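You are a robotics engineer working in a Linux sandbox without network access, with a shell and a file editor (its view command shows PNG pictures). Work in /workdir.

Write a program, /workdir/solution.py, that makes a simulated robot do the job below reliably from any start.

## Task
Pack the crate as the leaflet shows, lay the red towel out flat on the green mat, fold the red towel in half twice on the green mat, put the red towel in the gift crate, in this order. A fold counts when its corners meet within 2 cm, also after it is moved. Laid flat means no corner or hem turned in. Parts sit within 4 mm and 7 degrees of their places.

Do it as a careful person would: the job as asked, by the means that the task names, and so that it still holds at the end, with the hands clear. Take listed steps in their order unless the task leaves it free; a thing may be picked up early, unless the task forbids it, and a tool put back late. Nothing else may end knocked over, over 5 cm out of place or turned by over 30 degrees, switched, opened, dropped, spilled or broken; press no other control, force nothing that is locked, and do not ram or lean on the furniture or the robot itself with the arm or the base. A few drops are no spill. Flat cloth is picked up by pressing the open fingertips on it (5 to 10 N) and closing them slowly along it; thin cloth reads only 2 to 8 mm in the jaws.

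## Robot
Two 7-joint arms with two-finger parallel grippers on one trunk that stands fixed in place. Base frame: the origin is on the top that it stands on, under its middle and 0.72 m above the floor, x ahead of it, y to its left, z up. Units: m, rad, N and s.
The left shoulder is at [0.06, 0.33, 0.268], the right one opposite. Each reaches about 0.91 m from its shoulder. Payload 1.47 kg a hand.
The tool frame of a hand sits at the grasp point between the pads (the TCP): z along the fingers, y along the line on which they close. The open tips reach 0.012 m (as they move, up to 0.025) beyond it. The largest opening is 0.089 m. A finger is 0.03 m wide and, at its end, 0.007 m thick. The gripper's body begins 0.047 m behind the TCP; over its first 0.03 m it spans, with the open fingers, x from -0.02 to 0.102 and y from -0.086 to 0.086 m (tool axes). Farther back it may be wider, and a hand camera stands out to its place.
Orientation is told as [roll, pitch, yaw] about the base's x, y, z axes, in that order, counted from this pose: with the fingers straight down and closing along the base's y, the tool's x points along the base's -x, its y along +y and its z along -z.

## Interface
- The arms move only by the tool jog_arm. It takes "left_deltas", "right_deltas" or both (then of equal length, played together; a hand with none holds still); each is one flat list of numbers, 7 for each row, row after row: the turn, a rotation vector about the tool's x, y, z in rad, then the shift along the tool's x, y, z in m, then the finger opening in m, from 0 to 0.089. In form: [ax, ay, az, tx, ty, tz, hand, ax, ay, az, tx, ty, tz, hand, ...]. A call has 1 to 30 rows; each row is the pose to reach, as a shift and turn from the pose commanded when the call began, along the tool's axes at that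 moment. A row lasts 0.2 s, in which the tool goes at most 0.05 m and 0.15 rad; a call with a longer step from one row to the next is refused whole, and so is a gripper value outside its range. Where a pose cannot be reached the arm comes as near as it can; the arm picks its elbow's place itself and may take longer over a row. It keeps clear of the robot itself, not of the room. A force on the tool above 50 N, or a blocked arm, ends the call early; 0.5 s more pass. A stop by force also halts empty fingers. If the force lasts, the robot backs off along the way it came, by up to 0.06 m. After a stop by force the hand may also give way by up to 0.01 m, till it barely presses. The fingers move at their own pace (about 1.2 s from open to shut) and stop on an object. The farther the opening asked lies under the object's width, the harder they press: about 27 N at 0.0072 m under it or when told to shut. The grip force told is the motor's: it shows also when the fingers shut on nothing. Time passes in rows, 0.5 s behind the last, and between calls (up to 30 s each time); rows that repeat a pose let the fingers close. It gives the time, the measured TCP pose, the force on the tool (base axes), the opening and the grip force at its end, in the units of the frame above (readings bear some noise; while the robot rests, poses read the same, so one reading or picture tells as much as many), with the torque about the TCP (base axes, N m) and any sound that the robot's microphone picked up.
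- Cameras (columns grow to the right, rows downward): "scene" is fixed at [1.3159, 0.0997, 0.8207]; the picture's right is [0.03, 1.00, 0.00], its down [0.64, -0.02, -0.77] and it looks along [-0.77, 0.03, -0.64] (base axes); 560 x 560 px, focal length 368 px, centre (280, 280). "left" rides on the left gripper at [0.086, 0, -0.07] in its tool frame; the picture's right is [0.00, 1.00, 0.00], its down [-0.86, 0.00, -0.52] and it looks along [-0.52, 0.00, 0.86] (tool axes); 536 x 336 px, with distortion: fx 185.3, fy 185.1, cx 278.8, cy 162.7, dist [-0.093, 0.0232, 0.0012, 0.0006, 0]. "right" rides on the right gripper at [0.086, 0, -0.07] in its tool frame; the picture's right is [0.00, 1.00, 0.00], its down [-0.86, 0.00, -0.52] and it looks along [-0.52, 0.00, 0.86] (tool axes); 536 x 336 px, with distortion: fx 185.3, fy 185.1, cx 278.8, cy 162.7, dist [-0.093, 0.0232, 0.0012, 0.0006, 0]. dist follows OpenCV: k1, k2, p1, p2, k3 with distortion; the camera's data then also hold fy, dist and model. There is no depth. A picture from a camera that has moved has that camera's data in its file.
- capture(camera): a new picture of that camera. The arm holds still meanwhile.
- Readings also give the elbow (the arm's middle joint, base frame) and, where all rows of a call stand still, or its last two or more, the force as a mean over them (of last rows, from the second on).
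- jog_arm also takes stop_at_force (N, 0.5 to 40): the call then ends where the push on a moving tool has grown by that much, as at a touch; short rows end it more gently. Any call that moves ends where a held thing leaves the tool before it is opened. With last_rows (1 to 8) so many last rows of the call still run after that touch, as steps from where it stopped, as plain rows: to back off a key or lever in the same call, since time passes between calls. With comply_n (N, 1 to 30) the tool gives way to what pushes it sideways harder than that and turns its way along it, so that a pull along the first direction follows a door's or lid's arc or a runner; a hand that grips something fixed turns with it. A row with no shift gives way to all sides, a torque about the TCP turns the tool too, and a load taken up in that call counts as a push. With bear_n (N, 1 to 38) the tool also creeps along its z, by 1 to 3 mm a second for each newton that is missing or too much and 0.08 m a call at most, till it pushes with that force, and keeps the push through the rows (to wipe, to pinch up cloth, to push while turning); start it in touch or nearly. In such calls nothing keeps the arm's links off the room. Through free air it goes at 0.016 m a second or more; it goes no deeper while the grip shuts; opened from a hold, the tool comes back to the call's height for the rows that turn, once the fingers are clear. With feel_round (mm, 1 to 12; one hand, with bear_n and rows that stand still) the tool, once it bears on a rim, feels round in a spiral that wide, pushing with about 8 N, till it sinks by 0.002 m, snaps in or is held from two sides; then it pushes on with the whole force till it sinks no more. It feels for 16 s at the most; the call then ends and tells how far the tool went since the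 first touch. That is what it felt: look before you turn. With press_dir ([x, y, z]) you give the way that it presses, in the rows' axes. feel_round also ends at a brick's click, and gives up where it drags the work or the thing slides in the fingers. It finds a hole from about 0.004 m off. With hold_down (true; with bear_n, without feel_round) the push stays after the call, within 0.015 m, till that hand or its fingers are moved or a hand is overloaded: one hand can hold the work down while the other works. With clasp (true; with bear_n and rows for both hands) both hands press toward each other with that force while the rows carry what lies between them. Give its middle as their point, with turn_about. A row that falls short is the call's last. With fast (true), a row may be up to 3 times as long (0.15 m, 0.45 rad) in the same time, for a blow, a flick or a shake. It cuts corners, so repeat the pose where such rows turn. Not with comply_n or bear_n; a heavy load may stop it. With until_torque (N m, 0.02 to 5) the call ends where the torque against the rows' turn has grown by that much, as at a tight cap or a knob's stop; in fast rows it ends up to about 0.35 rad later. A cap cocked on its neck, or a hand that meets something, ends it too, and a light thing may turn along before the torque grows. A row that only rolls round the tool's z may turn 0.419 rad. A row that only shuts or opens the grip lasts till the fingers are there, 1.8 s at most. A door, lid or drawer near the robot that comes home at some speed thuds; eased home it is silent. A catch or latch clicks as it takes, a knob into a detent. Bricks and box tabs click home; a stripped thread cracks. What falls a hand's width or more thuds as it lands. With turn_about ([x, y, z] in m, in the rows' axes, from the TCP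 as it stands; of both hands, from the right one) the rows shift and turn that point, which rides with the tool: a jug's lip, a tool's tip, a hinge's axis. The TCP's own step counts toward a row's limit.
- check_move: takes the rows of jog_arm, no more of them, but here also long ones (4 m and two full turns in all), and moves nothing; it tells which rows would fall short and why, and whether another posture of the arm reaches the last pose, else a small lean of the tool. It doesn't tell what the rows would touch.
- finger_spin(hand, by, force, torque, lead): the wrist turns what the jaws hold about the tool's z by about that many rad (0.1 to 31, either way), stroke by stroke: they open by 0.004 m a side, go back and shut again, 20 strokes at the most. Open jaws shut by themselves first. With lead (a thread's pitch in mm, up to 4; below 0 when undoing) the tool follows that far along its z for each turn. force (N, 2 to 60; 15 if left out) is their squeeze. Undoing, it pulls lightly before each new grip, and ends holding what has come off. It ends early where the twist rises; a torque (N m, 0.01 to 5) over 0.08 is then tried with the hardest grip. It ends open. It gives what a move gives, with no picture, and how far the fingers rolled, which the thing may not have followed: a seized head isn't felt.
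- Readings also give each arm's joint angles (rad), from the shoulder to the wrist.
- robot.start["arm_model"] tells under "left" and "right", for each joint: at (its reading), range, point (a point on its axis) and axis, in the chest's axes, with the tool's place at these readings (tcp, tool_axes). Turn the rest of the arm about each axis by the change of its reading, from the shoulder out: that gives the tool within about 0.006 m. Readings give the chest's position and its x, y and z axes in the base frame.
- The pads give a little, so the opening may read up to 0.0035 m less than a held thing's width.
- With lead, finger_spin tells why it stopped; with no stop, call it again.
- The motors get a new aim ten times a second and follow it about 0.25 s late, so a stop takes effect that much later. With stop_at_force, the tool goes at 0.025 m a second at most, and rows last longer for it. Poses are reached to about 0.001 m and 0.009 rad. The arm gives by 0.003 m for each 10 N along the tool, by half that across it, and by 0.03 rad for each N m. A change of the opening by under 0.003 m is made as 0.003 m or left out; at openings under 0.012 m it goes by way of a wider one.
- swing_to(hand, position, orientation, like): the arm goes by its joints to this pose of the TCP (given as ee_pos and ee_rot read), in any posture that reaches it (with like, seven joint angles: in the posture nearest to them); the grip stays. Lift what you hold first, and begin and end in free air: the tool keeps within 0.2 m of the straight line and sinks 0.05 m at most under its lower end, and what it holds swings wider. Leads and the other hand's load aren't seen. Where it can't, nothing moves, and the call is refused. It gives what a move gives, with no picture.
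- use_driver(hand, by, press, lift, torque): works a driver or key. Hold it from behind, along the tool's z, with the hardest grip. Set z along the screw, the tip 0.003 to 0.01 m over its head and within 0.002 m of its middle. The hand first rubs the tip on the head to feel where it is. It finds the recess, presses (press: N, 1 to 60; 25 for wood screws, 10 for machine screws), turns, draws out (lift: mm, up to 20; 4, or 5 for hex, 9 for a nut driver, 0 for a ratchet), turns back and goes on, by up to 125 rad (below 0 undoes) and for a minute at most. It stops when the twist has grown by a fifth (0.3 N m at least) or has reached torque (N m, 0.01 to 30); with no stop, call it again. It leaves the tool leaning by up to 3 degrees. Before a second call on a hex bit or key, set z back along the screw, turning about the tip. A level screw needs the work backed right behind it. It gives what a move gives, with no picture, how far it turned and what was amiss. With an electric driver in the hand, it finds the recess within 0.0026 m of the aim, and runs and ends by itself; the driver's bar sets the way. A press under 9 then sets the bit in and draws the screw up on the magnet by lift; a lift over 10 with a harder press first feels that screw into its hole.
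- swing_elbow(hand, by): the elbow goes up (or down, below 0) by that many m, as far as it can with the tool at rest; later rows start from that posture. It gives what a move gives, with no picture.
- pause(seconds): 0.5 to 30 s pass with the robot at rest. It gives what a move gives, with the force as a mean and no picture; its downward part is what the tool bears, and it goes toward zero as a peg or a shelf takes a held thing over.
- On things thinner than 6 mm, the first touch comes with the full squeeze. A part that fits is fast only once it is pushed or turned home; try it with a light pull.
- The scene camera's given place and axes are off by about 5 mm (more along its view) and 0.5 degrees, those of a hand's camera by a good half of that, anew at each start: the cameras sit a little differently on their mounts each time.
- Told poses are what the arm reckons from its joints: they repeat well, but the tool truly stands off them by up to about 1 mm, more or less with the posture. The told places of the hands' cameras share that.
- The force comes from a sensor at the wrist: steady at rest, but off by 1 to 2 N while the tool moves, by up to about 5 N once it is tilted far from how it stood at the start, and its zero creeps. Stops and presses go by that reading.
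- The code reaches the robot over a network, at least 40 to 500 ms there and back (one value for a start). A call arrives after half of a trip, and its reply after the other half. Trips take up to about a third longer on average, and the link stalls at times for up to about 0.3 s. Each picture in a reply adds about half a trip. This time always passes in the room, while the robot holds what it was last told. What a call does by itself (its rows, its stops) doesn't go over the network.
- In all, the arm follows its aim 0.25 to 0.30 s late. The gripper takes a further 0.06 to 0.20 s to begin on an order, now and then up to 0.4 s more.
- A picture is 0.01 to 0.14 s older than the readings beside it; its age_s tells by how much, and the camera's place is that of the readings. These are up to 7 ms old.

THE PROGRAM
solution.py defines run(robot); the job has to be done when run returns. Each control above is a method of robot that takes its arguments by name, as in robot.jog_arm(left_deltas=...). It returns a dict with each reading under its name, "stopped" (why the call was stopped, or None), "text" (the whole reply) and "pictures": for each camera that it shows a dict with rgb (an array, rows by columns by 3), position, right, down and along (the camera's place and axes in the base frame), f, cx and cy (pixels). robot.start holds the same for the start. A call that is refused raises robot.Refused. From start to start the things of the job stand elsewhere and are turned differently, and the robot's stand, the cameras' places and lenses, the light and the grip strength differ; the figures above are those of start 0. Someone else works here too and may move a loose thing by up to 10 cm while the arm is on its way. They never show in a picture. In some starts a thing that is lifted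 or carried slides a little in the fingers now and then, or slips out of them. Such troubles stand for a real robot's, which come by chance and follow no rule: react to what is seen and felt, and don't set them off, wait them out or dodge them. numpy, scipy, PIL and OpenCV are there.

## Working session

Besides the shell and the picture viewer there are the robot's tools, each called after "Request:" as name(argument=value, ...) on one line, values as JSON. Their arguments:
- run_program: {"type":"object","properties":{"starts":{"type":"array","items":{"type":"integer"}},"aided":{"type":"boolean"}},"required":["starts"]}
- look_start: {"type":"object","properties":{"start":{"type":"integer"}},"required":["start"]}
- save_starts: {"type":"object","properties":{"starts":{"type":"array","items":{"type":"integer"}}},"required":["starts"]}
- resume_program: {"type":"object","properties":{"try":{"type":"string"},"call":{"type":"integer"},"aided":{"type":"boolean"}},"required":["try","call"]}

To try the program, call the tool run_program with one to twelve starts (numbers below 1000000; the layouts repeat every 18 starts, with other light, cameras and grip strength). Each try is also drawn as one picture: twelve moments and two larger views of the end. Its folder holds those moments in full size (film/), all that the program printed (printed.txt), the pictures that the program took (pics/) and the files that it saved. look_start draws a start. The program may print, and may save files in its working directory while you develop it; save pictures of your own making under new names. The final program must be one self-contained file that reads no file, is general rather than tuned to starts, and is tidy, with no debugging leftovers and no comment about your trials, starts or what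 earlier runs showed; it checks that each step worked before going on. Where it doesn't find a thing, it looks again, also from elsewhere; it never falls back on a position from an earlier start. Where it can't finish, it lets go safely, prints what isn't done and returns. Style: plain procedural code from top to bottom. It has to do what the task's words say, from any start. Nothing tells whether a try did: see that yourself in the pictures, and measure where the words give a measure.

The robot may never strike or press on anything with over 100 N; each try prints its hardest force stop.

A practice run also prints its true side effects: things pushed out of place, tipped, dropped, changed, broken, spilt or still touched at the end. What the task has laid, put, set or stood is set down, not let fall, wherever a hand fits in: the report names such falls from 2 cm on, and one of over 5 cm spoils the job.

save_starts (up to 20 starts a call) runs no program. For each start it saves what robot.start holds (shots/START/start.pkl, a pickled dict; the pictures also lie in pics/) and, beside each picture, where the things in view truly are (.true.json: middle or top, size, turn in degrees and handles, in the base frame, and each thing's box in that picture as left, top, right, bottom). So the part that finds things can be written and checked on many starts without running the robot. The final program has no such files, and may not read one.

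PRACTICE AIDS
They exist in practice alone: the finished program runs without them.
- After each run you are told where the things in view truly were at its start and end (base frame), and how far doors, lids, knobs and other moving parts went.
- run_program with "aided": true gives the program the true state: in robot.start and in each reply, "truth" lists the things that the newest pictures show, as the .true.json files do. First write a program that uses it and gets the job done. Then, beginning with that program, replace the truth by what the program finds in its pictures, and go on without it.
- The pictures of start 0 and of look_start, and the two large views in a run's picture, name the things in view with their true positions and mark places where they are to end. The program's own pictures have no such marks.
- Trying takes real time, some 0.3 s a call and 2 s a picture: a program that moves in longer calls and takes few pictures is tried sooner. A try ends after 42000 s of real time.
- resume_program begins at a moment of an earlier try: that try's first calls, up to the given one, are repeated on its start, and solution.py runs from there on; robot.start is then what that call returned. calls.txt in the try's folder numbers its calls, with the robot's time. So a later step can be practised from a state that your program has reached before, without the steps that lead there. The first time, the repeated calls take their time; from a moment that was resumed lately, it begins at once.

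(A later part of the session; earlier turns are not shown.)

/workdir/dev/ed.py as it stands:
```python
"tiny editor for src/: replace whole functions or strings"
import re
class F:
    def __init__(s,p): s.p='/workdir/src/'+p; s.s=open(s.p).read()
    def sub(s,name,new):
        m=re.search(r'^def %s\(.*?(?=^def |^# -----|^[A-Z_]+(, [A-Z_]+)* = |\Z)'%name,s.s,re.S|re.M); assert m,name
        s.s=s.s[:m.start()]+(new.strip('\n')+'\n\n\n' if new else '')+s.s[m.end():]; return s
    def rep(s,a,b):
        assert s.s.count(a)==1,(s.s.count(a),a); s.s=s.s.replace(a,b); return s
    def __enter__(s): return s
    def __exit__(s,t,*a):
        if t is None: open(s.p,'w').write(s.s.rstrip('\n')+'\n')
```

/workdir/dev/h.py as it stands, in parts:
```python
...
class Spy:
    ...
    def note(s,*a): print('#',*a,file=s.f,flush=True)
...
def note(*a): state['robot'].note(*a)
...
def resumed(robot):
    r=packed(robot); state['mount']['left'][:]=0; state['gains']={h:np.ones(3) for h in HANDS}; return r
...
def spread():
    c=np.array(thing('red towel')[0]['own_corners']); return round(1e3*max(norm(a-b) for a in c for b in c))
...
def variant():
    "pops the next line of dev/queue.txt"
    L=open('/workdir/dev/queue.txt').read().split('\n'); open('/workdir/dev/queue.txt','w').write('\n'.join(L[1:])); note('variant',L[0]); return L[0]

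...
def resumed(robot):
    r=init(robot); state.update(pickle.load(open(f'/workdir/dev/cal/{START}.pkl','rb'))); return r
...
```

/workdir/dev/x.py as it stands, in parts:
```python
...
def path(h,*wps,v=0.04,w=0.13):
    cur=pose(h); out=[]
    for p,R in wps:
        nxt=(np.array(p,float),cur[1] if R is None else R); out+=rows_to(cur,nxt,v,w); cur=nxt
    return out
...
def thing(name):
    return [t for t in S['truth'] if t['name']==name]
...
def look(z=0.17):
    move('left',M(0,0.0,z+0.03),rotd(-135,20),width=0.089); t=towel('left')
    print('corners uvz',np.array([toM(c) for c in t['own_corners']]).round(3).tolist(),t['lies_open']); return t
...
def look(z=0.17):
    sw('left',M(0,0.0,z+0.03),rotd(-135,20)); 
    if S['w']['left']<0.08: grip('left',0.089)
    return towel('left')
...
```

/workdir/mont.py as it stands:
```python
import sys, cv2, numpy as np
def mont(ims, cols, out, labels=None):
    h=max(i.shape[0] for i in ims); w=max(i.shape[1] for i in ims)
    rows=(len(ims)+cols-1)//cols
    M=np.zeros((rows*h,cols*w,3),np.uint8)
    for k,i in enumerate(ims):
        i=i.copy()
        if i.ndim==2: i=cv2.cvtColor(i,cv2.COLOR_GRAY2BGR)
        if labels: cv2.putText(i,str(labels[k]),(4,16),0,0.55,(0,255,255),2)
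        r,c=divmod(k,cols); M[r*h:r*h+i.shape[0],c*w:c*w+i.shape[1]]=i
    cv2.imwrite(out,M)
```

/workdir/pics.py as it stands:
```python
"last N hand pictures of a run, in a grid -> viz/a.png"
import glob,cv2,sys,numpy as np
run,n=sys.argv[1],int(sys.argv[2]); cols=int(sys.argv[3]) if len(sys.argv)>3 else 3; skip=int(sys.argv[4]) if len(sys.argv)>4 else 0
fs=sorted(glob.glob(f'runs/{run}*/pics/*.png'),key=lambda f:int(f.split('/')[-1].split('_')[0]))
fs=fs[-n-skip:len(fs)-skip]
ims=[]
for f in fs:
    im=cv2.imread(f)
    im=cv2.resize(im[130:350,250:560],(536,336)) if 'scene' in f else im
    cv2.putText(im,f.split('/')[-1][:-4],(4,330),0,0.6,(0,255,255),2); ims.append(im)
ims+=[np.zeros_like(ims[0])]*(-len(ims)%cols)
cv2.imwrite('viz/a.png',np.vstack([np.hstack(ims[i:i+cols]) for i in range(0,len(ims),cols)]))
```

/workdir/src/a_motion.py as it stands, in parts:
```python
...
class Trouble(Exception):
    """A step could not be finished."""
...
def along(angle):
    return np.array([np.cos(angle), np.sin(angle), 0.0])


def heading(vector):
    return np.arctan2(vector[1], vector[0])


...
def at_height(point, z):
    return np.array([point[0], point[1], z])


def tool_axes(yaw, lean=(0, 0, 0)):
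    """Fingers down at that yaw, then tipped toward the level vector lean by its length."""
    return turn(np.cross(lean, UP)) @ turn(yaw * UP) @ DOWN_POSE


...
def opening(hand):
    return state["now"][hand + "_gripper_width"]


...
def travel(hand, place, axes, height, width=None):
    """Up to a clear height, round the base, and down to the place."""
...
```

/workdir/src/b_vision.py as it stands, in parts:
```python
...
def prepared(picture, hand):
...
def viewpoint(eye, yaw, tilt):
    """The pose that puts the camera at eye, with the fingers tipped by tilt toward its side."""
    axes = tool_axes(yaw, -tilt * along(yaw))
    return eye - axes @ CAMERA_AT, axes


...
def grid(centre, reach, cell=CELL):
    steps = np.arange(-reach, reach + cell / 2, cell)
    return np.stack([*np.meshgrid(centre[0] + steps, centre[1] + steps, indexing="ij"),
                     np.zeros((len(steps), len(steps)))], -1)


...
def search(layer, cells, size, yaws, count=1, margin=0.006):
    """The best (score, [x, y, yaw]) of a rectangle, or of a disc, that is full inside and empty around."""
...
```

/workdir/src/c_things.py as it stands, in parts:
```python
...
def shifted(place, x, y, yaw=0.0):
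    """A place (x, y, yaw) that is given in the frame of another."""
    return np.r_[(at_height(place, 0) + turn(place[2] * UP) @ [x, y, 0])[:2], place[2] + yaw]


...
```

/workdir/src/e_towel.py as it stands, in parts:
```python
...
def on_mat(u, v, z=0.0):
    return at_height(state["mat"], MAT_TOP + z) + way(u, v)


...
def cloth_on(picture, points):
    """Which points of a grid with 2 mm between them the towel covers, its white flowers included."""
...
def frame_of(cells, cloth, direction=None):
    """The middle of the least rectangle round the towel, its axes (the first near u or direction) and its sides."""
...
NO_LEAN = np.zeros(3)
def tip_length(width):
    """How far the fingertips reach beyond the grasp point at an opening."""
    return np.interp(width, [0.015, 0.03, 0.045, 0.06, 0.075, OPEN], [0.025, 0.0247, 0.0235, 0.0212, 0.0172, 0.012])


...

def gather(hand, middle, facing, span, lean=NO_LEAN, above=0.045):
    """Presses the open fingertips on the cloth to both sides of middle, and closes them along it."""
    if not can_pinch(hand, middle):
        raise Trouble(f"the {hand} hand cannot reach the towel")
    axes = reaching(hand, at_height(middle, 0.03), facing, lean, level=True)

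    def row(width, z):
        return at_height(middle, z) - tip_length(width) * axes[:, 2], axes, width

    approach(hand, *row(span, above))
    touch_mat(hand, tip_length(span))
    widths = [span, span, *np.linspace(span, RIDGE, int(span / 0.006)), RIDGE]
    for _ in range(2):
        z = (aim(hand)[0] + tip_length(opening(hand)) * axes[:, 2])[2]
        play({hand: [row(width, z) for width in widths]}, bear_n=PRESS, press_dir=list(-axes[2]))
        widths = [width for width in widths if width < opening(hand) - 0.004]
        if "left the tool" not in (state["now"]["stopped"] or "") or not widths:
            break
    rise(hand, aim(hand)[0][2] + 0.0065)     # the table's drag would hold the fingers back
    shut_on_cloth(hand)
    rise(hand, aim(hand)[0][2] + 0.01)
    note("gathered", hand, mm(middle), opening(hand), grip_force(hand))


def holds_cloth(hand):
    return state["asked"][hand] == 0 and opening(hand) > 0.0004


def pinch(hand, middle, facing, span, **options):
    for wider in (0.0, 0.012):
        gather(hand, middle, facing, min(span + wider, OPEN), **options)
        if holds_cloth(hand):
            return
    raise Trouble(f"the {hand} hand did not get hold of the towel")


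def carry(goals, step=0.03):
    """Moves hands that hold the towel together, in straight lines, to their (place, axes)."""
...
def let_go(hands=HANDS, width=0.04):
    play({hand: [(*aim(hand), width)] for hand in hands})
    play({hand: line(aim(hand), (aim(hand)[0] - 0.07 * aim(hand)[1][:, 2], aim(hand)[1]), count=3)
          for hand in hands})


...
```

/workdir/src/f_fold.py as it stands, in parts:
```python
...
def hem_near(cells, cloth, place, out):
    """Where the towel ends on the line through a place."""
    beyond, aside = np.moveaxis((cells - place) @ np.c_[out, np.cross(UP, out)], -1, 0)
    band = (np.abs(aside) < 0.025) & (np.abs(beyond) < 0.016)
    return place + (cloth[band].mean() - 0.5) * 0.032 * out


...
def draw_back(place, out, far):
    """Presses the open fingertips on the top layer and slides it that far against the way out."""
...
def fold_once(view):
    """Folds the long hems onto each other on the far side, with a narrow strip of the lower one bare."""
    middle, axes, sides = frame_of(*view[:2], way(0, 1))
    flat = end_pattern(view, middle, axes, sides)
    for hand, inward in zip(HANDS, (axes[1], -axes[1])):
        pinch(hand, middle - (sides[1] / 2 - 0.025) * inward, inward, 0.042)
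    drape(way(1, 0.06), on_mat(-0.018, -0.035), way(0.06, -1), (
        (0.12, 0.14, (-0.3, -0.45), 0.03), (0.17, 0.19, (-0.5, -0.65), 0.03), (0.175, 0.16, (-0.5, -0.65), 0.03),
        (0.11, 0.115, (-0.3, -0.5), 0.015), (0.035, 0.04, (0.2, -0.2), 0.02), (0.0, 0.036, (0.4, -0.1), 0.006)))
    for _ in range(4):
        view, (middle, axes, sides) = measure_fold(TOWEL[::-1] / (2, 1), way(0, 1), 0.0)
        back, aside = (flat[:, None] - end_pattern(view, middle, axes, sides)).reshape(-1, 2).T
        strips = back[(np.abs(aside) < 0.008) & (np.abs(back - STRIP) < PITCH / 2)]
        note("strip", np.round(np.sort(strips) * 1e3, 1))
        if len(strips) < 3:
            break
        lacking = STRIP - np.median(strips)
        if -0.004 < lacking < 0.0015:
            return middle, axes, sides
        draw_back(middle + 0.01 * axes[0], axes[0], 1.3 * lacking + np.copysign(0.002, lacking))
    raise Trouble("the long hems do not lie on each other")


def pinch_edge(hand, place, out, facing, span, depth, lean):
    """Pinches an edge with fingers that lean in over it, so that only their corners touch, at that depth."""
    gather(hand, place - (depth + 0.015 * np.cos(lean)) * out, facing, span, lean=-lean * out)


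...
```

```bash
cd /workdir; cut -c1-330 runs/099_start13/log.txt | tail -22; python pics.py 099 3
```

```text
8 jog_a t=411.5 (30) l n=10 p=[0.1987, 0.4942, 0.0296] r=[0.0, 0.002, 2.367] F=[2.2, 0.7, 7.4] T=[0.06, 0.0, -0.04] w=0.0132 g=2.7 q=[0.02, -0.87, -1.29, 3.04, -1.22, 0.9, -0.88] {'bear_n': 6.5, 'press_dir': [np.float64(-1.1102230246251565e-15), np.float64(-5.166008972043129e-33), np.float64(1.0)]} 
9 jog_a t=412.4 (8) l n=1 p=[0.1975, 0.4929, 0.0333] r=[0.005, 0.002, 2.367] F=[0.3, 0.1, -0.2] T=[-0.01, 0.03, -0.01] w=0.0124 g=0.1 q=[0.0, -0.89, -1.27, 3.04, -1.19, 0.92, -0.89]  
10 jog_a t=413.9 (11) l n=1 p=[0.1976, 0.493, 0.0333] r=[0.005, 0.002, 2.367] F=[0.2, 0.0, -0.3] T=[0.0, 0.01, -0.03] w=0.0008 g=27.6 q=[0.0, -0.89, -1.27, 3.04, -1.19, 0.92, -0.89]  
11 jog_a t=414.7 (7) l n=1 p=[0.1974, 0.4929, 0.0437] r=[0.005, 0.004, 2.367] F=[0.5, 0.2, -0.1] T=[-0.04, 0.07, -0.03] w=0.0008 g=28.1 q=[-0.03, -0.94, -1.2, 3.05, -1.14, 0.97, -0.92]  
# gathered left (154,23,0) 0.0008 28.1
12 jog_a t=418.2 (26) r n=14 p=[0.4409, 0.2557, 0.0694] r=[0.004, 0.0, -0.773] F=[0.0, -0.4, 0.4] T=[0.07, -0.02, 0.02] w=0.0416 g=0.1 q=[0.8, 1.05, 0.4, 0.95, -0.37, 1.2, -1.23]  
13 jog_a t=420.3 (12) r n=7 p=[0.4404, 0.2553, 0.0387] r=[0.002, 0.0, -0.773] F=[0.0, 0.2, 0.3] T=[-0.01, 0.0, 0.01] w=0.0416 g=0.0 q=[0.8, 1.09, 0.39, 0.97, -0.38, 1.14, -1.22] {'stop_at_force': 3.0} 
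14 jog_a t=422.9 (16) r n=16 p=[0.4408, 0.2553, 0.0288] r=[0.002, 0.0, -0.773] F=[-0.3, -0.6, 1.2] T=[0.03, 0.0, 0.0] w=0.042 g=0.6 q=[0.8, 1.1, 0.39, 0.97, -0.38, 1.13, -1.22] {'stop_at_force': 3.0} ["stopped in row 10 (right hand): the force on the tool changed by as much as was asked; the commanded pose now lies on the row's 
15 jog_a t=427.0 (30) r n=10 p=[0.4409, 0.2565, 0.0297] r=[0.002, 0.002, -0.777] F=[-1.4, -1.2, 6.8] T=[0.0, 0.0, -0.01] w=0.014 g=3.1 q=[0.8, 1.11, 0.39, 0.96, -0.38, 1.13, -1.22] {'bear_n': 6.5, 'press_dir': [np.float64(-1.1102230246251565e-15), np.float64(-5.166008972043129e-33), np.float64(1.0)]} 
16 jog_a t=427.9 (8) r n=1 p=[0.4404, 0.2552, 0.0307] r=[-0.001, 0.0, -0.777] F=[0.2, -0.1, 0.1] T=[0.07, 0.05, 0.0] w=0.0132 g=0.1 q=[0.8, 1.1, 0.39, 0.96, -0.38, 1.14, -1.22]  
17 jog_a t=433.5 (50) r n=1 p=[0.4403, 0.2553, 0.0311] r=[-0.001, 0.0, -0.777] F=[-0.3, -0.1, 0.2] T=[0.05, -0.02, 0.01] w=0.0027 g=12.0 q=[0.8, 1.1, 0.39, 0.96, -0.38, 1.14, -1.22]  
18 jog_a t=434.6 (9) r n=1 p=[0.4403, 0.2552, 0.031] r=[-0.001, 0.0, -0.777] F=[0.1, -0.6, -0.1] T=[0.1, 0.02, 0.01] w=0.0072 g=0.1 q=[0.8, 1.1, 0.39, 0.96, -0.38, 1.14, -1.22]  
19 jog_a t=435.9 (10) r n=1 p=[0.4403, 0.2552, 0.0316] r=[-0.001, 0.0, -0.777] F=[-0.1, -0.2, 0.1] T=[0.05, -0.01, 0.0] w=0.0024 g=28.5 q=[0.8, 1.1, 0.39, 0.96, -0.38, 1.14, -1.22]  
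20 jog_a t=436.7 (8) r n=1 p=[0.44, 0.2552, 0.0411] r=[-0.003, 0.0, -0.777] F=[0.0, -0.1, 0.0] T=[0.05, 0.0, 0.02] w=0.0024 g=28.5 q=[0.8, 1.09, 0.39, 0.96, -0.38, 1.16, -1.22]  
# gathered right (-186,27,0) 0.0024 28.5
21 jog_a t=438.4 (16) l n=5 p=[0.2564, 0.5372, 0.1421] r=[-0.292, 0.002, 2.295] F=[1.2, -0.4, -0.9] T=[0.03, 0.12, 0.04] w=0.0008 g=27.9 q=[-0.03, -1.15, -0.92, 2.96, -1.04, 1.02, -0.95]  
21 jog_a t=438.4 (16) r n=5 p=[0.4808, 0.2834, 0.141] r=[0.447, 0.0, -0.845] F=[0.2, 0.1, -0.4] T=[0.01, 0.04, 0.01] w=0.0024 g=28.1 q=[0.77, 0.78, 0.31, 1.34, -0.53, 0.66, -0.99]  
22 swing t=440.2 (18) l n=0 p=[0.2557, 0.5375, 0.1417] r=[-0.293, 0.005, 2.297] F=[0.5, -0.1, -0.6] T=[0.0, 0.06, 0.02] w=0.0008 g=28.3 q=[-0.8, -0.8, -0.04, 3.05, 0.01, 0.61, -1.69] {'by': 0.3} ['left hand out of reach, approached as far as the arm can: row 1']
# drape 0.12 0.14 ('(170,136,1) (-221,107,2) (-234,77,4) (156,13,2)', 0.37, 0.132)
23 jog_a t=441.7 (15) l n=3 p=[0.2949, 0.5706, 0.1931] r=[-0.501, -0.001, 2.294] F=[0.9, -0.3, -0.7] T=[0.06, 0.07, 0.05] w=0.0 g=20.6 q=[-0.77, -0.79, -0.05, 2.99, 0.01, 0.45, -1.68]  ['stopped in row 3 (left hand): the held thing left the tool; the commanded pose is now the measured one']
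23 jog_a t=441.7 (15) r n=3 p=[0.5182, 0.3171, 0.1916] r=[0.649, 0.002, -0.847] F=[0.0, -0.4, -0.3] T=[0.05, 0.04, 0.03] w=0.0024 g=27.7 q=[0.81, 0.82, 0.25, 1.22, -0.61, 0.54, -0.94]  ['stopped in row 3 (left hand): the held thing left the tool; the commanded pose is now the measured one']
# FAILED Trouble('the towel could not be carried on') [('run', 6), ('fold_once', 1545), ('drape', 1494), ('carry', 1113)]
```

View /workdir/viz/a.png

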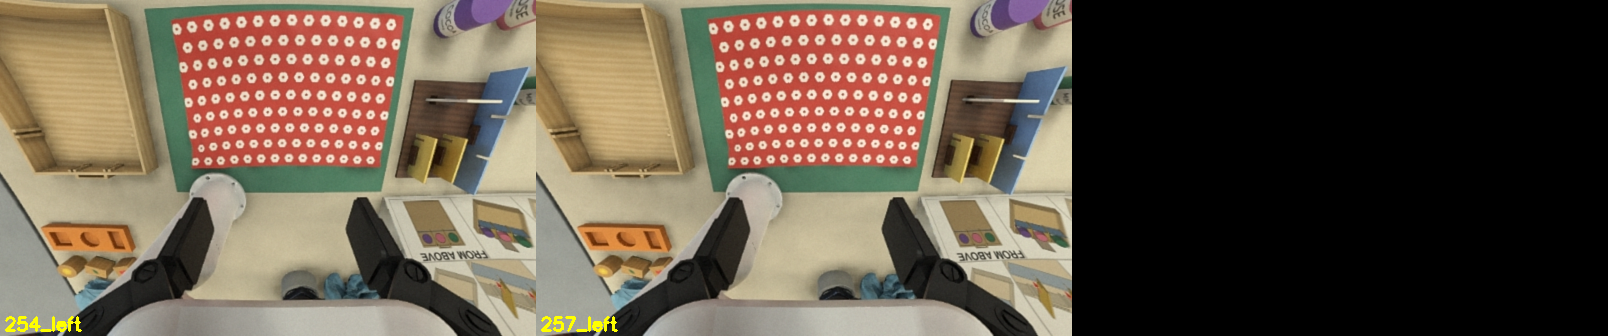

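```bash
cd /workdir && python - <<'E'
import glob,re
for f in sorted(glob.glob('runs/0[5-9]*/log.txt')):
    L=open(f).read().split('\n'); out=[]
    for l in L:
        if l.startswith('# gathered'): p=l.split(); out.append(p[2][0]+str(round(float(p[4])*1e3,1)))
        m=re.search(r'\((left|right) hand\): the held thing left',l)
        if m and 'bear_n' not in l and l.split()[4]==m.group(1)[0]: out.append('LOST-'+m.group(1)[0])
    if out: print(f[5:17],' '.join(out))
E
sed -n 1,8p runs/099_start13/log.txt | cut -c1-260
```

```text
054_start2/l l2.8 l2.5 l2.5
054_start4/l l5.3 l9.6 l2.3
054_start5/l l0.0
055_start2/l l3.7 LOST-r
055_start4/l l4.0 l1.7 LOST-l
055_start5/l l2.0 l2.3 l2.3 r2.6
061_start5/l l3.3 r2.0
062_start5/l l2.3 r0.0
064_start5/l l2.0 r2.3
065_start5/l l2.0 r2.3
066_start5/l l2.0 r2.3
068_start1/l l3.9
068_start2/l l2.8 l0.0
068_start4/l l2.6 l0.0
068_start5/l l11.6 l1.7
069_start1/l l3.9 l2.0 l5.3 l2.5 l2.8 l2.5 l13.7 l3.6 l2.5 l3.9 l2.8
069_start2/l l3.1 l2.5 l3.7 l2.5 l1.9 r2.8 l3.1 l3.7 LOST-l l0.0 l4.3 l2.5 l3.1 l2.5
069_start4/l l3.3 l0.0 l4.0 l2.0 l2.6 l2.0 l5.6 l9.6 l6.9 l2.3
069_start5/l l4.0 l2.0 l2.3 r2.0 l2.6
070_start1/l l3.9 l2.5 l3.6 l2.5 l2.5 l4.8 l4.5 l0.0 l2.0
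070_start2/l l2.8 l2.8
070_start3/l l11.6
070_start4/l l7.3 l0.0 l3.3 l2.6 l4.3 l3.6 LOST-l l4.0 l2.6 l4.3 l3.6 l4.0 l3.6 l4.3 l3.6
071_start1/l l4.5 l3.6 l3.6 l8.4 l3.6 l2.0 l7.6 l7.3 l3.1 l3.9 l5.6 l5.3 l0.0 l2.8 l3.9 l4.8 l3.6 l3.6
071_start2/l l4.3 l2.5 l3.1 l9.6 l4.0 l2.5 l2.8 l1.9 l12.7 l6.5 l2.8 l3.1 r2.8 l7.1 l2.5
071_start3/l l6.4 l4.0 LOST-r l6.8 l6.0 l4.0 l8.0 l9.6 l2.4 l2.0 r3.6
071_start4/l l11.2 l2.6 l5.9
071_start6/l l4.4 l4.0 l2.8 l1.2 l7.2 l3.2 l1.6 l2.0 l4.0 l2.8 l2.4 l4.0 l3.2 l5.2
071_start8/l l4.3 l0.0 l2.0 l3.1 l2.7 l3.1 l4.3 l3.1 l5.5 r2.0 l3.5 l11.7 l2.3 l2.3 l3.9
072_start1/l l0.0 l0.0 l1.7
073_start1/l l2.5 l12.3 l2.8 l3.9
073_start2/l l1.9 l2.5 r2.8
074_start1/l l3.1 l2.5 l3.1 l3.6 l2.5 l1.1 r2.5
074_start3/l l2.8 l4.0 l3.6 l2.4 r2.4 LOST-l l2.0 r0.4 l3.2 r2.4
074_start4/l l2.3 l2.3 r2.3 r2.3 l2.3 r2.3
074_start5/l l2.3 l2.3 r2.3 r2.3 l2.3 r3.3
074_start6/l l3.2 l3.2 l2.8 l2.8 LOST-r r2.4 l2.4 r2.4
074_start8/l l2.3 LOST-l l2.0 l3.1 l2.7 r2.3 l0.0 l2.3 r2.3
075_start10/ l3.9 l2.4 l2.4 l2.4 l3.3 r0.0 l2.4 l2.4
075_start12/ l2.4 l1.9
075_start13/ l8.0 l2.0 l2.4 l2.4 LOST-r r2.7
075_start15/ l2.5 l2.8 l3.1 l0.0 l0.0 l0.0 l0.0
075_start16/ l2.9 l2.9 l2.3 LOST-r r2.3 l2.3 l2.9 l1.6 l2.3
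075_start9/l l2.9 l2.3 LOST-l l1.6 r2.9 l11.5 l2.9 LOST-r r0.0 l2.9
076_start13/ l2.4 r2.4
077_start13/ l2.0 r0.0
078_start13/ l2.4 r2.0 l2.7 l3.6 r2.0 l3.6
079_start13/ l2.4 r0.0 r2.4 l2.4 r2.4 LOST-l l19.6 LOST-l l2.4 r2.0
080_start13/ LOST-l l19.6 l2.4 r2.4
081_start13/ LOST-l l19.2 LOST-l l4.0 r2.4
082_start13/ l2.0 r2.4
083_start13/ LOST-l l2.4 r2.4
084_start13/ l2.0 r2.4 LOST-l
085_start13/ l4.0 r2.4
086_start13/ l3.6 r3.2 l4.8
087_start13/ LOST-l l2.7 r3.6 l6.0
089_start13/ LOST-l l2.4 r2.0 l6.0
090_start13/ LOST-l l2.7 r2.0
091_start13/ l2.7 r2.4
092_start13/ LOST-l l2.7 r2.4 l4.4
094_start13/ r2.4 LOST-l l2.0 LOST-l l2.7 LOST-l l2.4
095_start13/ l3.2 r2.0 l2.0
096_start13/ l2.4 r2.4 l0.8
097_start13/ l2.4 r2.4 LOST-l l2.7 r2.0 l4.8
098_start13/ l2.4 r2.4 LOST-l l2.7 r2.4 l6.8
099_start13/ l0.8 r2.4 LOST-l
1 jog_a t=396.0 (3) l n=1 p=[0.2542, 0.3332, 0.274] r=[0.0, 0.201, -2.356] F=[0.4, 0.3, -0.3] T=[-0.03, 0.06, 0.0] w=0.0888 g=0.1 q=[-0.06, -1.22, 0.14, 2.75, -0.0, 1.46, 0.78]  
2 swing t=397.0 (2) l n=0 p=[0.2543, 0.3331, 0.2741] r=[0.0, 0.201, -2.356] F=[0.3, 0.3, -0.4] T=[-0.03, 0.05, 0.0] w=0.0888 g=0.0 q=[-0.06, -1.22, 0.14, 2.75, -0.0, 1.46, 0.78] {'by': 0.3} ['left hand out of reach, approached as far as the arm can: row 1']
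3 capture {'camera': 'left'}
# map ('(184,156,1) (-214,161,1) (-209,-110,12) (180,-113,11)', 0.99, 0.015)
4 jog_a t=401.0 (8) l n=15 p=[0.1977, 0.4932, 0.0691] r=[0.0, -0.002, 2.36] F=[0.5, 0.2, -0.2] T=[-0.03, 0.08, 0.0] w=0.042 g=0.1 q=[-0.05, -1.07, -1.1, 3.04, -1.05, 1.12, -0.94]  
5 swing t=403.1 (5) l n=0 p=[0.1978, 0.4932, 0.0692] r=[-0.002, -0.002, 2.362] F=[0.4, 0.0, -0.4] T=[0.01, 0.07, 0.0] w=0.042 g=0.0 q=[-0.06, -1.06, -1.08, 3.04, -1.04, 1.11, -0.95] {'by': 0.3} ['left hand out of reach, approached as far as the arm can: row 1'
6 jog_a t=405.2 (3) l n=7 p=[0.1984, 0.4932, 0.0382] r=[-0.002, -0.002, 2.362] F=[0.3, 0.2, -0.4] T=[-0.02, 0.04, -0.01] w=0.042 g=0.0 q=[-0.01, -0.92, -1.24, 3.05, -1.18, 0.95, -0.9] {'stop_at_force': 3.0} 
7 jog_a t=407.6 (14) l n=16 p=[0.1981, 0.4932, 0.029] r=[-0.002, -0.002, 2.362] F=[0.1, -0.4, 0.7] T=[0.0, 0.05, 0.01] w=0.042 g=0.4 q=[0.02, -0.87, -1.3, 3.05, -1.22, 0.9, -0.87] {'stop_at_force': 3.0} ["stopped in row 9 (left hand): the force on the tool cha
```

```bash
cd /workdir && python - <<'E'
import sys; sys.path.insert(0,'dev')
from ed import F
with F('e_towel.py') as f:
    f.rep("""        if holds_cloth(hand):
            return
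    raise Trouble(f"the {hand} hand did not get hold""","""        if opening(hand) > 0.0014:
            return
    raise Trouble(f"the {hand} hand did not get hold""")
with F('f_fold.py') as f:
    f.rep("(sides[1] / 2 - 0.025) * inward, inward, 0.042)","(sides[1] / 2 - 0.018) * inward, inward, 0.05)")
E
```

```text
(no output)
```

Request:
resume_program(try="079_start13", call=214, aided=true)

```text
start 13: the program ran to its end; ended at 583 s after 102 calls; force stops 0; side effects: none; picture: runs/100_start13/film.png
truly, at the start (base frame, m): long divider middle [0.544, 0.056, 0.031], turned -135.0 degrees; short divider middle [0.47, 0.067, 0.031], turned -135.0 degrees; short divider middle [0.428, 0.11, 0.031], turned -135.0 degrees; greeting board middle [0.527, 0.166, 0.049], turned 135.0 degrees; tea tin middle [0.661, 0.059, 0.035], turned -73.0 degrees; candle tin middle [0.694, 0.203, 0.031], turned -126.0 degrees; cocoa tin middle [0.61, 0.27, 0.033], turned -108.0 degrees; red towel middle [0.269, 0.386, 0.025], its own corners [[0.279, 0.375, 0.004], [0.181, 0.463, 0.009], [0.311, 0.311, 0.047], [0.346, 0.314, 0.004]], 20% lying open; green mat top [0.29, 0.368, 0.003], turned 135.0 degrees; gift crate leaflet middle [0.409, -0.148, 0.133], turned 136.0 degrees
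truly, at the end (base frame, m): long divider middle [0.544, 0.056, 0.031], turned -135.0 degrees; short divider middle [0.47, 0.067, 0.031], turned -135.0 degrees; short divider middle [0.428, 0.11, 0.031], turned -135.0 degrees; greeting board middle [0.527, 0.166, 0.049], turned 135.0 degrees; tea tin middle [0.661, 0.059, 0.035], turned -73.0 degrees; candle tin middle [0.694, 0.203, 0.031], turned -126.0 degrees; cocoa tin middle [0.61, 0.27, 0.033], turned -108.0 degrees; red towel middle [0.067, 0.686, 0.011], its own corners [[0.17, 0.654, 0.006], [0.161, 0.675, 0.013], [0.181, 0.648, 0.009], [0.182, 0.645, 0.007]], 27% lying open; green mat top [0.29, 0.368, 0.003], turned 135.0 degrees; gift crate top [0.064, 0.686, 0.005], turned 135.0 degrees; gift crate middle [0.032, 0.654, 0.021], turned 135.0 degrees; gift crate leaflet middle [0.409, -0.148, 0.133], turned 136.0 degrees
```

```bash
cd /workdir; grep '^#' runs/100_start13/log.txt | cut -c1-200; python pics.py 100 9
```

```text
# map ('(184,156,1) (-214,161,1) (-209,-110,12) (180,-113,11)', 0.99, 0.015)
# gathered left (161,23,0) 0.0024 28.1
# gathered right (-193,27,0) 0.0024 28.1
# drape 0.12 0.14 ('(171,140,1) (-221,107,2) (-224,69,2) (173,81,1)', 0.27, 0.132)
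# drape 0.17 0.19 ('(164,163,49) (-230,155,57) (-227,134,50) (167,147,47)', 0.18, 0.183)
# towel ('(164,163,49) (-230,155,57) (-227,134,50) (167,147,47)', 0.18, 0.183)
# drape 0.175 0.16 ('(163,168,19) (-231,161,27) (-228,141,20) (166,152,17)', 0.17, 0.154)
# drape 0.11 0.115 ('(163,164,10) (-226,136,1) (-220,114,1) (164,146,1)', 0.33, 0.108)
# towel ('(163,165,11) (-226,136,1) (-220,114,1) (164,146,1)', 0.33, 0.108)
# drape 0.035 0.04 ('(173,127,2) (-223,112,3) (-221,114,1) (174,124,1)', 0.48, 0.032)
# drape 0.0 0.036 ('(176,86,2) (-220,76,3) (-219,76,1) (177,83,1)', 0.48, 0.028)
# map ('(176,86,2) (-219,76,3) (-218,77,1) (177,83,1)', 0.51, 0.011)
# folded (-20,19,0) [-0.0011 -0.0028] 0.988 396
# strip [-1.3 -0.8 -0.6 -0.5 -0.4 -0.2 -0.1 -0.1 -0.   0.5  0.6  0.6]
# drawn ('(173,85,2) (-216,76,3) (-218,77,1) (177,83,1)', 0.51, 0.017)
# map ('(173,85,2) (-216,76,3) (-218,77,1) (177,83,1)', 0.51, 0.017)
# folded (-20,18,0) [-0.0013 -0.0045] 0.993 395
# strip [7.1 7.7 7.9 8.3 8.4 8.5 8.6 8.9 8.9 9.1 9.3 9.7]
# hem (-21,86,0) (-21,89,0)
# gathered left (-21,73,0) 0.004 28.4
# tent ('(153,98,2) (-192,93,3) (-194,94,1) (156,97,1)', 0.46, 0.06)
# under 12.308762
# gathered right (-19,-31,0) 0.004 28.5
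# drape 0.13 0.17 ('(-46,77,3) (-188,86,3) (-187,87,1) (-42,76,1)', 0.17, 0.182)
# drape 0.225 0.25 ('(-198,106,52) (-231,105,50) (-212,105,45) (-210,107,42)', 0.08, 0.261)
# towel ('(-197,106,52) (-228,103,49) (-211,103,45) (-208,106,42)', 0.08, 0.261)
# drape 0.23 0.22 ('(-204,107,22) (-234,105,20) (-217,105,15) (-214,108,12)', 0.07, 0.231)
# drape 0.165 0.17 ('(-170,98,6) (-219,102,1) (-205,107,1) (-200,105,1)', 0.1, 0.182)
# towel ('(-170,98,6) (-219,102,1) (-205,107,1) (-200,105,1)', 0.1, 0.182)
# drape 0.035 0.042 ('(-167,95,1) (-190,100,3) (-187,103,3) (-187,100,1)', 0.22, 0.056)
# drape 0.0 0.038 ('(-148,89,1) (-158,95,5) (-155,98,3) (-157,96,2)', 0.23, 0.051)
# map ('(-148,89,1) (-158,95,5) (-155,98,3) (-157,96,2)', 0.25, 0.032)
# folded (-67,23,0) [ 0.0053 -0.0054] 0.996 12
# gathered left (14,10,0) 0.002 28.1
# held ('(-148,88,1) (-142,98,6) (-154,98,3) (-156,95,2)', 0.23, 0.049) 15
# 0.36 ('(-66,73,1) (-57,86,6) (-74,78,3) (-76,76,2)', 0.23, 0.071) 22
# 0.24 ('(81,100,1) (95,111,6) (74,107,3) (71,105,2)', 0.21, 0.101) 25
# 0.15 ('(166,105,1) (181,116,6) (158,113,3) (156,111,2)', 0.22, 0.106) 26
# 0.07 ('(238,124,30) (255,137,48) (228,134,31) (226,132,29)', 0.23, 0.082) 35
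# 0.015 ('(274,119,11) (293,127,10) (269,122,28) (267,120,28)', 0.25, 0.048) 32
# 0.0 ('(287,117,3) (308,126,9) (275,121,6) (272,120,4)', 0.25, 0.041) 37
# stowed ('(287,117,3) (308,126,10) (275,121,6) (272,120,4)', 0.27, 0.045) 37
```

View /workdir/viz/a.png

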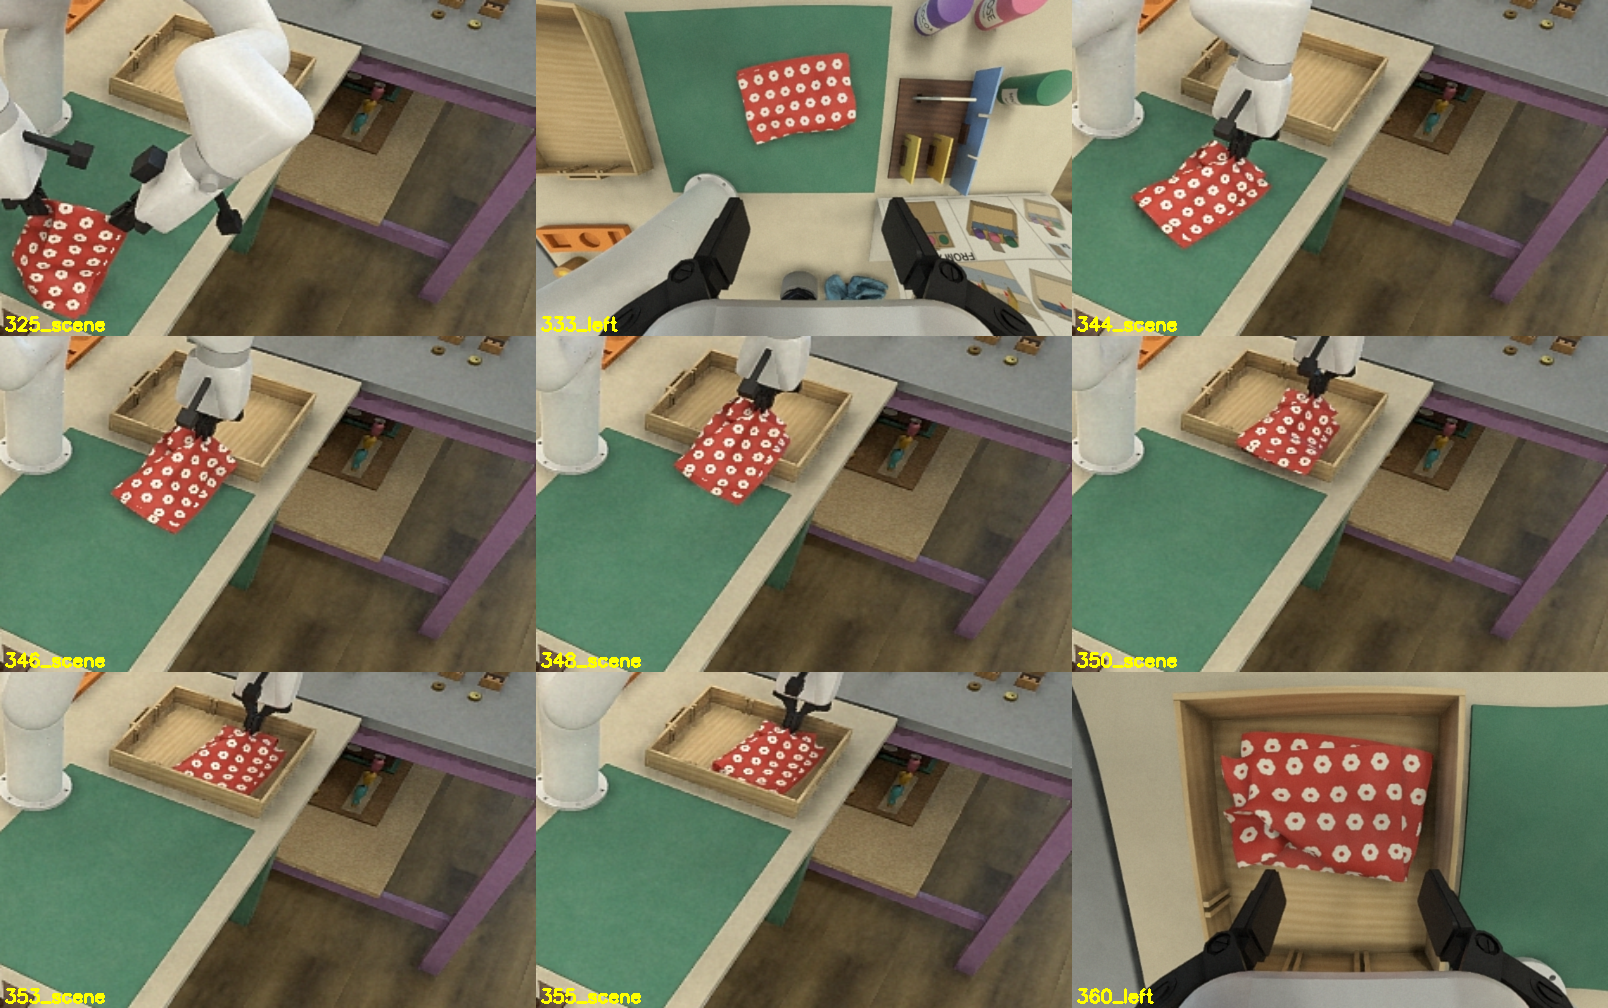

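```bash
cd /workdir && ls runs/100_start13/pics/*.png | xargs -n1 basename | tr '\n' ' '; grep -n 'capture' runs/100_start13/calls.txt | tail -16 | tr '\n' ' '; cat crop.py | head -30
```

```text
254_left.png 257_left.png 277_scene.png 280_scene.png 288_left.png 297_left.png 299_left.png 308_left.png 322_scene.png 325_scene.png 333_left.png 344_scene.png 346_scene.png 348_scene.png 350_scene.png 353_scene.png 355_scene.png 360_left.png 236:236 436.1 s capture 239:239 439.3 s capture 247:247 455.5 s capture 255:255 469.7 s capture 257:257 471.9 s capture 266:266 486.3 s capture 279:279 514.5 s capture 282:282 518.7 s capture 290:290 537.5 s capture 300:300 561.3 s capture 302:302 563.9 s capture 304:304 566.4 s capture 306:306 569.0 s capture 309:309 572.9 s capture 311:311 574.6 s capture 316:316 583.2 s capture # crop.py run cols [first last]: hand pictures whole, scene pictures cropped to the mat
import sys,glob,cv2,os
if os.path.exists("viz/a.png"): os.remove("viz/a.png")
from mont import mont
d=glob.glob(f'runs/{sys.argv[1]}*')[0]
f=sorted(glob.glob(d+'/pics/*.png'))
if len(sys.argv)>3: f=f[int(sys.argv[3]):(int(sys.argv[4]) if len(sys.argv)>4 else None)]
def get(x):
    a=cv2.imread(x)
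    return cv2.resize(a[90:360,160:430],(300,300),interpolation=cv2.INTER_CUBIC) if 'scene' in x else cv2.resize(a[:280,46:490],(400,252),interpolation=cv2.INTER_AREA)
mont([get(x) for x in f],int(sys.argv[2]),'viz/a.png',[os.path.basename(x)[:-4] for x in f]); print(len(f))
```

```bash
cd /workdir && cat > solution.py <<'E'
import sys; sys.path.insert(0,'/workdir')
from dev.h import *
def rel():
    c=np.array([toM(p) for p in thing('red towel')[0]['own_corners']])*1e3
    return ' '.join('(%d,%d,%d)'%tuple(p) for p in np.round(np.r_[c[:1],c[1:]-c[0]*[1,1,0]])), spread()
def drag(lean0,full):
    end = at_height(shifted(state["crate"], 0.024 - HALF_WIDTH, (HALF_DEPTH + SIDE_GROOVES_Y) / 2), 0)
    forth = -along(state["crate"][2])
    path=((0.36, 0.07, lean0-0.25, 0.015), (0.24, 0.095, lean0-0.4, 0.015), (0.15, 0.095, lean0-0.4, 0.012),
          (0.08, 0.06, lean0-0.2, 0.01), (0.03, 0.042, min(lean0,0.3), 0.008), (0.0, 0.04, min(lean0,0.3), 0.005))
    for far, z, lean, step in path[:6 if full else 2]:
        carry({"left": (end - far * forth + z * UP, tool_axes(heading(forth), -lean * forth))}, step)
        note(far, rel())
    if not full: look('left'); state['robot'].capture(camera='scene'); return
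    let_go(["left"], 0.035)
    note("stowed", rel())
    view=viewpoint(end - 0.14 * forth + 0.16 * UP, heading(way(0, -1)), 0.4)
    for k in range(2):
        travel("left", *view, 0.1, OPEN); look("left")
        c=np.array(thing('red towel')[0]['own_corners'])@forth
        far=c[1]-(c[[0,2,3]].min()+c[[0,2,3]].max())/2
        if abs(far)<0.004: return
        draw_back(end-0.125*forth,forth,far+np.copysign(0.002,far)); note('drawn',far,rel())
    travel("left", *view, 0.1, OPEN); look("left")
@guarded
def run(robot):
    r=resumed(robot)
    picture=prepared(robot.start['pictures']['left'],'left')
    cells=grid(on_mat(0,0.02),0.4,MAP_CELL)+(MAT_TOP+0.002)*UP
    middle,axes,sides=frame_of(cells,cloth_on(picture,cells),way(.95,-.3))
    out=axes[0]; crest=middle+sides[0]/2*out
    travel('left',*viewpoint(at_height(crest,0.17),heading(out),0.3),0.1,OPEN)
    cells=grid(crest,0.05,MAP_CELL)+(MAT_TOP+0.008)*UP
    seen=hem_near(cells,cloth_on(look('left'),cells),crest,out); note('crest',mm(crest),mm(seen))
    exec(variant())
E
cat > dev/queue.txt <<'E'
pinch_edge('left',seen,out,-out,0.06,-0.015,0.0); note('held',rel()); look('left'); drag(0.1,True)
E
```

```text
(no output)
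```

Request:
resume_program(try="100_start13", call=290, aided=true)

```text
start 13: the program ran to its end; ended at 538 s after 0 calls; force stops 0; side effects: none; picture: runs/101_start13/film.png
truly, at the start (base frame, m): long divider middle [0.544, 0.056, 0.031], turned -135.0 degrees; short divider middle [0.47, 0.067, 0.031], turned -135.0 degrees; short divider middle [0.428, 0.11, 0.031], turned -135.0 degrees; greeting board middle [0.527, 0.166, 0.049], turned 135.0 degrees; tea tin middle [0.661, 0.059, 0.035], turned -73.0 degrees; candle tin middle [0.694, 0.203, 0.031], turned -126.0 degrees; cocoa tin middle [0.61, 0.27, 0.033], turned -108.0 degrees; red towel middle [0.269, 0.386, 0.025], its own corners [[0.279, 0.375, 0.004], [0.181, 0.463, 0.009], [0.311, 0.311, 0.047], [0.346, 0.314, 0.004]], 20% lying open; green mat top [0.29, 0.368, 0.003], turned 135.0 degrees; gift crate leaflet middle [0.409, -0.148, 0.133], turned 136.0 degrees
truly, at the end (base frame, m): long divider middle [0.544, 0.056, 0.031], turned -135.0 degrees; short divider middle [0.47, 0.067, 0.031], turned -135.0 degrees; short divider middle [0.428, 0.11, 0.031], turned -135.0 degrees; greeting board middle [0.527, 0.166, 0.049], turned 135.0 degrees; tea tin middle [0.661, 0.059, 0.035], turned -73.0 degrees; candle tin middle [0.694, 0.203, 0.031], turned -126.0 degrees; cocoa tin middle [0.61, 0.27, 0.033], turned -108.0 degrees; red towel middle [0.355, 0.337, 0.012], its own corners [[0.458, 0.326, 0.004], [0.469, 0.324, 0.008], [0.469, 0.328, 0.006], [0.469, 0.325, 0.005]], 25% lying open; green mat top [0.29, 0.368, 0.003], turned 135.0 degrees; gift crate top [0.064, 0.686, 0.005], turned 135.0 degrees; gift crate leaflet middle [0.409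, -0.148, 0.133], turned 136.0 degrees
```

```bash
cd /workdir; grep '^#' runs/101_start13/log.txt | cut -c1-200; python pics.py 101 6
```

```text
# FAILED Trouble('a hand would come too near its own base') [('run', 32), ('travel', 206), ('play', 127)]
```

```bash
cd /workdir && sed -i "s/viewpoint(at_height(crest,0.17),heading(out),0.3)/viewpoint(at_height(crest,0.17),heading(-out),0.2)/" solution.py; cat dev/queue.txt
```

```text
pinch_edge('left',seen,out,-out,0.06,-0.015,0.0); note('held',rel()); look('left'); drag(0.1,True)
```

Request:
resume_program(try="100_start13", call=290, aided=true)

```text
start 13: the program ran to its end; ended at 617 s after 38 calls; force stops 0; side effects: none; picture: runs/102_start13/film.png
truly, at the start (base frame, m): long divider middle [0.544, 0.056, 0.031], turned -135.0 degrees; short divider middle [0.47, 0.067, 0.031], turned -135.0 degrees; short divider middle [0.428, 0.11, 0.031], turned -135.0 degrees; greeting board middle [0.527, 0.166, 0.049], turned 135.0 degrees; tea tin middle [0.661, 0.059, 0.035], turned -73.0 degrees; candle tin middle [0.694, 0.203, 0.031], turned -126.0 degrees; cocoa tin middle [0.61, 0.27, 0.033], turned -108.0 degrees; red towel middle [0.269, 0.386, 0.025], its own corners [[0.279, 0.375, 0.004], [0.181, 0.463, 0.009], [0.311, 0.311, 0.047], [0.346, 0.314, 0.004]], 20% lying open; green mat top [0.29, 0.368, 0.003], turned 135.0 degrees; gift crate leaflet middle [0.409, -0.148, 0.133], turned 136.0 degrees
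truly, at the end (base frame, m): long divider middle [0.544, 0.056, 0.031], turned -135.0 degrees; short divider middle [0.47, 0.067, 0.031], turned -135.0 degrees; short divider middle [0.428, 0.11, 0.031], turned -135.0 degrees; greeting board middle [0.527, 0.166, 0.049], turned 135.0 degrees; tea tin middle [0.661, 0.059, 0.035], turned -73.0 degrees; candle tin middle [0.694, 0.203, 0.031], turned -126.0 degrees; cocoa tin middle [0.61, 0.27, 0.033], turned -108.0 degrees; red towel middle [0.079, 0.666, 0.01], its own corners [[0.182, 0.644, 0.011], [0.18, 0.655, 0.024], [0.189, 0.645, 0.013], [0.188, 0.644, 0.007]], 25% lying open; green mat top [0.29, 0.368, 0.003], turned 135.0 degrees; gift crate top [0.064, 0.686, 0.005], turned 135.0 degrees; gift crate middle [0.032, 0.654, 0.021], turned 135.0 degrees; gift crate leaflet middle [0.409, -0.148, 0.133], turned 136.0 degrees
```

```bash
cd /workdir; grep '^#' runs/102_start13/log.txt | cut -c1-200; python pics.py 102 6
```

```text
# crest (33,7,0) (27,8,0)
# variant pinch_edge('left',seen,out,-out,0.06,-0.015,0.0); note('held',rel()); look('left'); drag(0.1,True)
# gathered left (27,8,0) 0.0048 18.8
# held ('(-146,89,1) (21,9,5) (-1,10,3) (-4,7,2)', 25)
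# 0.36 ('(-60,81,1) (16,15,5) (-6,8,3) (-7,6,3)', 25)
# 0.24 ('(78,101,1) (18,12,5) (-4,9,4) (-6,6,3)', 25)
# 0.15 ('(170,110,1) (14,13,5) (-4,10,3) (-6,6,2)', 22)
# 0.08 ('(242,115,15) (2,15,44) (-6,8,18) (-7,7,14)', 33)
# 0.03 ('(272,115,11) (13,8,13) (-2,4,26) (-4,2,26)', 22)
# 0.0 ('(303,117,3) (13,9,9) (-8,5,6) (-10,4,4)', 24)
# stowed ('(302,118,3) (13,7,9) (-8,4,6) (-11,4,4)', 24)
# drawn ('(283,117,3) (295,125,9) (274,122,6) (272,121,4)', 0.26, 0.034)
# drawn 0.01803469584084233 ('(283,117,3) (12,8,9) (-8,4,6) (-11,4,4)', 24)
# drawn ('(272,119,8) (281,125,21) (267,124,10) (267,123,4)', 0.25, 0.029)
# drawn 0.01732805278434474 ('(272,119,8) (9,6,21) (-4,6,10) (-4,4,4)', 22)
```

View /workdir/viz/a.png

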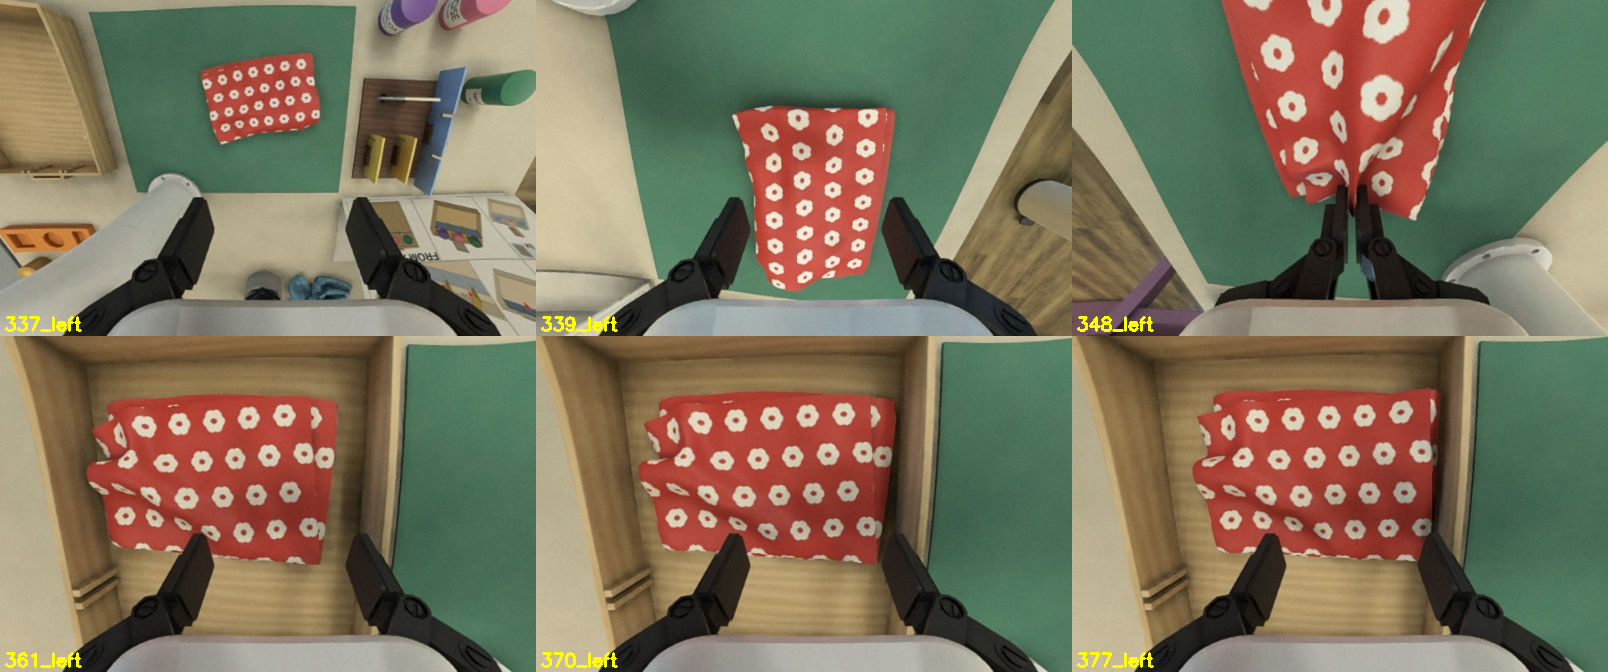

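```bash
cd /workdir && python - <<'E'
import sys; sys.path.insert(0,'dev')
from ed import F
with F('e_towel.py') as f:
    f.rep("def gather(hand, middle, facing, span, lean=NO_LEAN, above=0.045):","def gather(hand, middle, facing, span, lean=NO_LEAN, above=0.045, toward=NO_LEAN):")
    f.rep("return at_height(middle, z) - tip_length(width) * axes[:, 2], axes, width","return at_height(middle, z) + (span - width) / 2 * toward - tip_length(width) * axes[:, 2], axes, width")
E
sed -i "s/^    exec(variant())/    far=np.cross(out,UP); exec(variant())/" solution.py
cat > dev/queue.txt <<'E'
gather('left',seen-0.015*far,-out,0.05,toward=far); note('held',rel()); look('left'); drag(0.1,False)
gather('left',seen-0.035*far-0.005*out,-out,0.075,toward=far); note('held',rel()); look('left'); drag(0.1,False)
E
python -c "
import numpy as np
U=np.array([-.707,.707,0]); print(np.cross(U,[0,0,1]))"
```

```text
[ 0.707  0.707 -0.   ]
```

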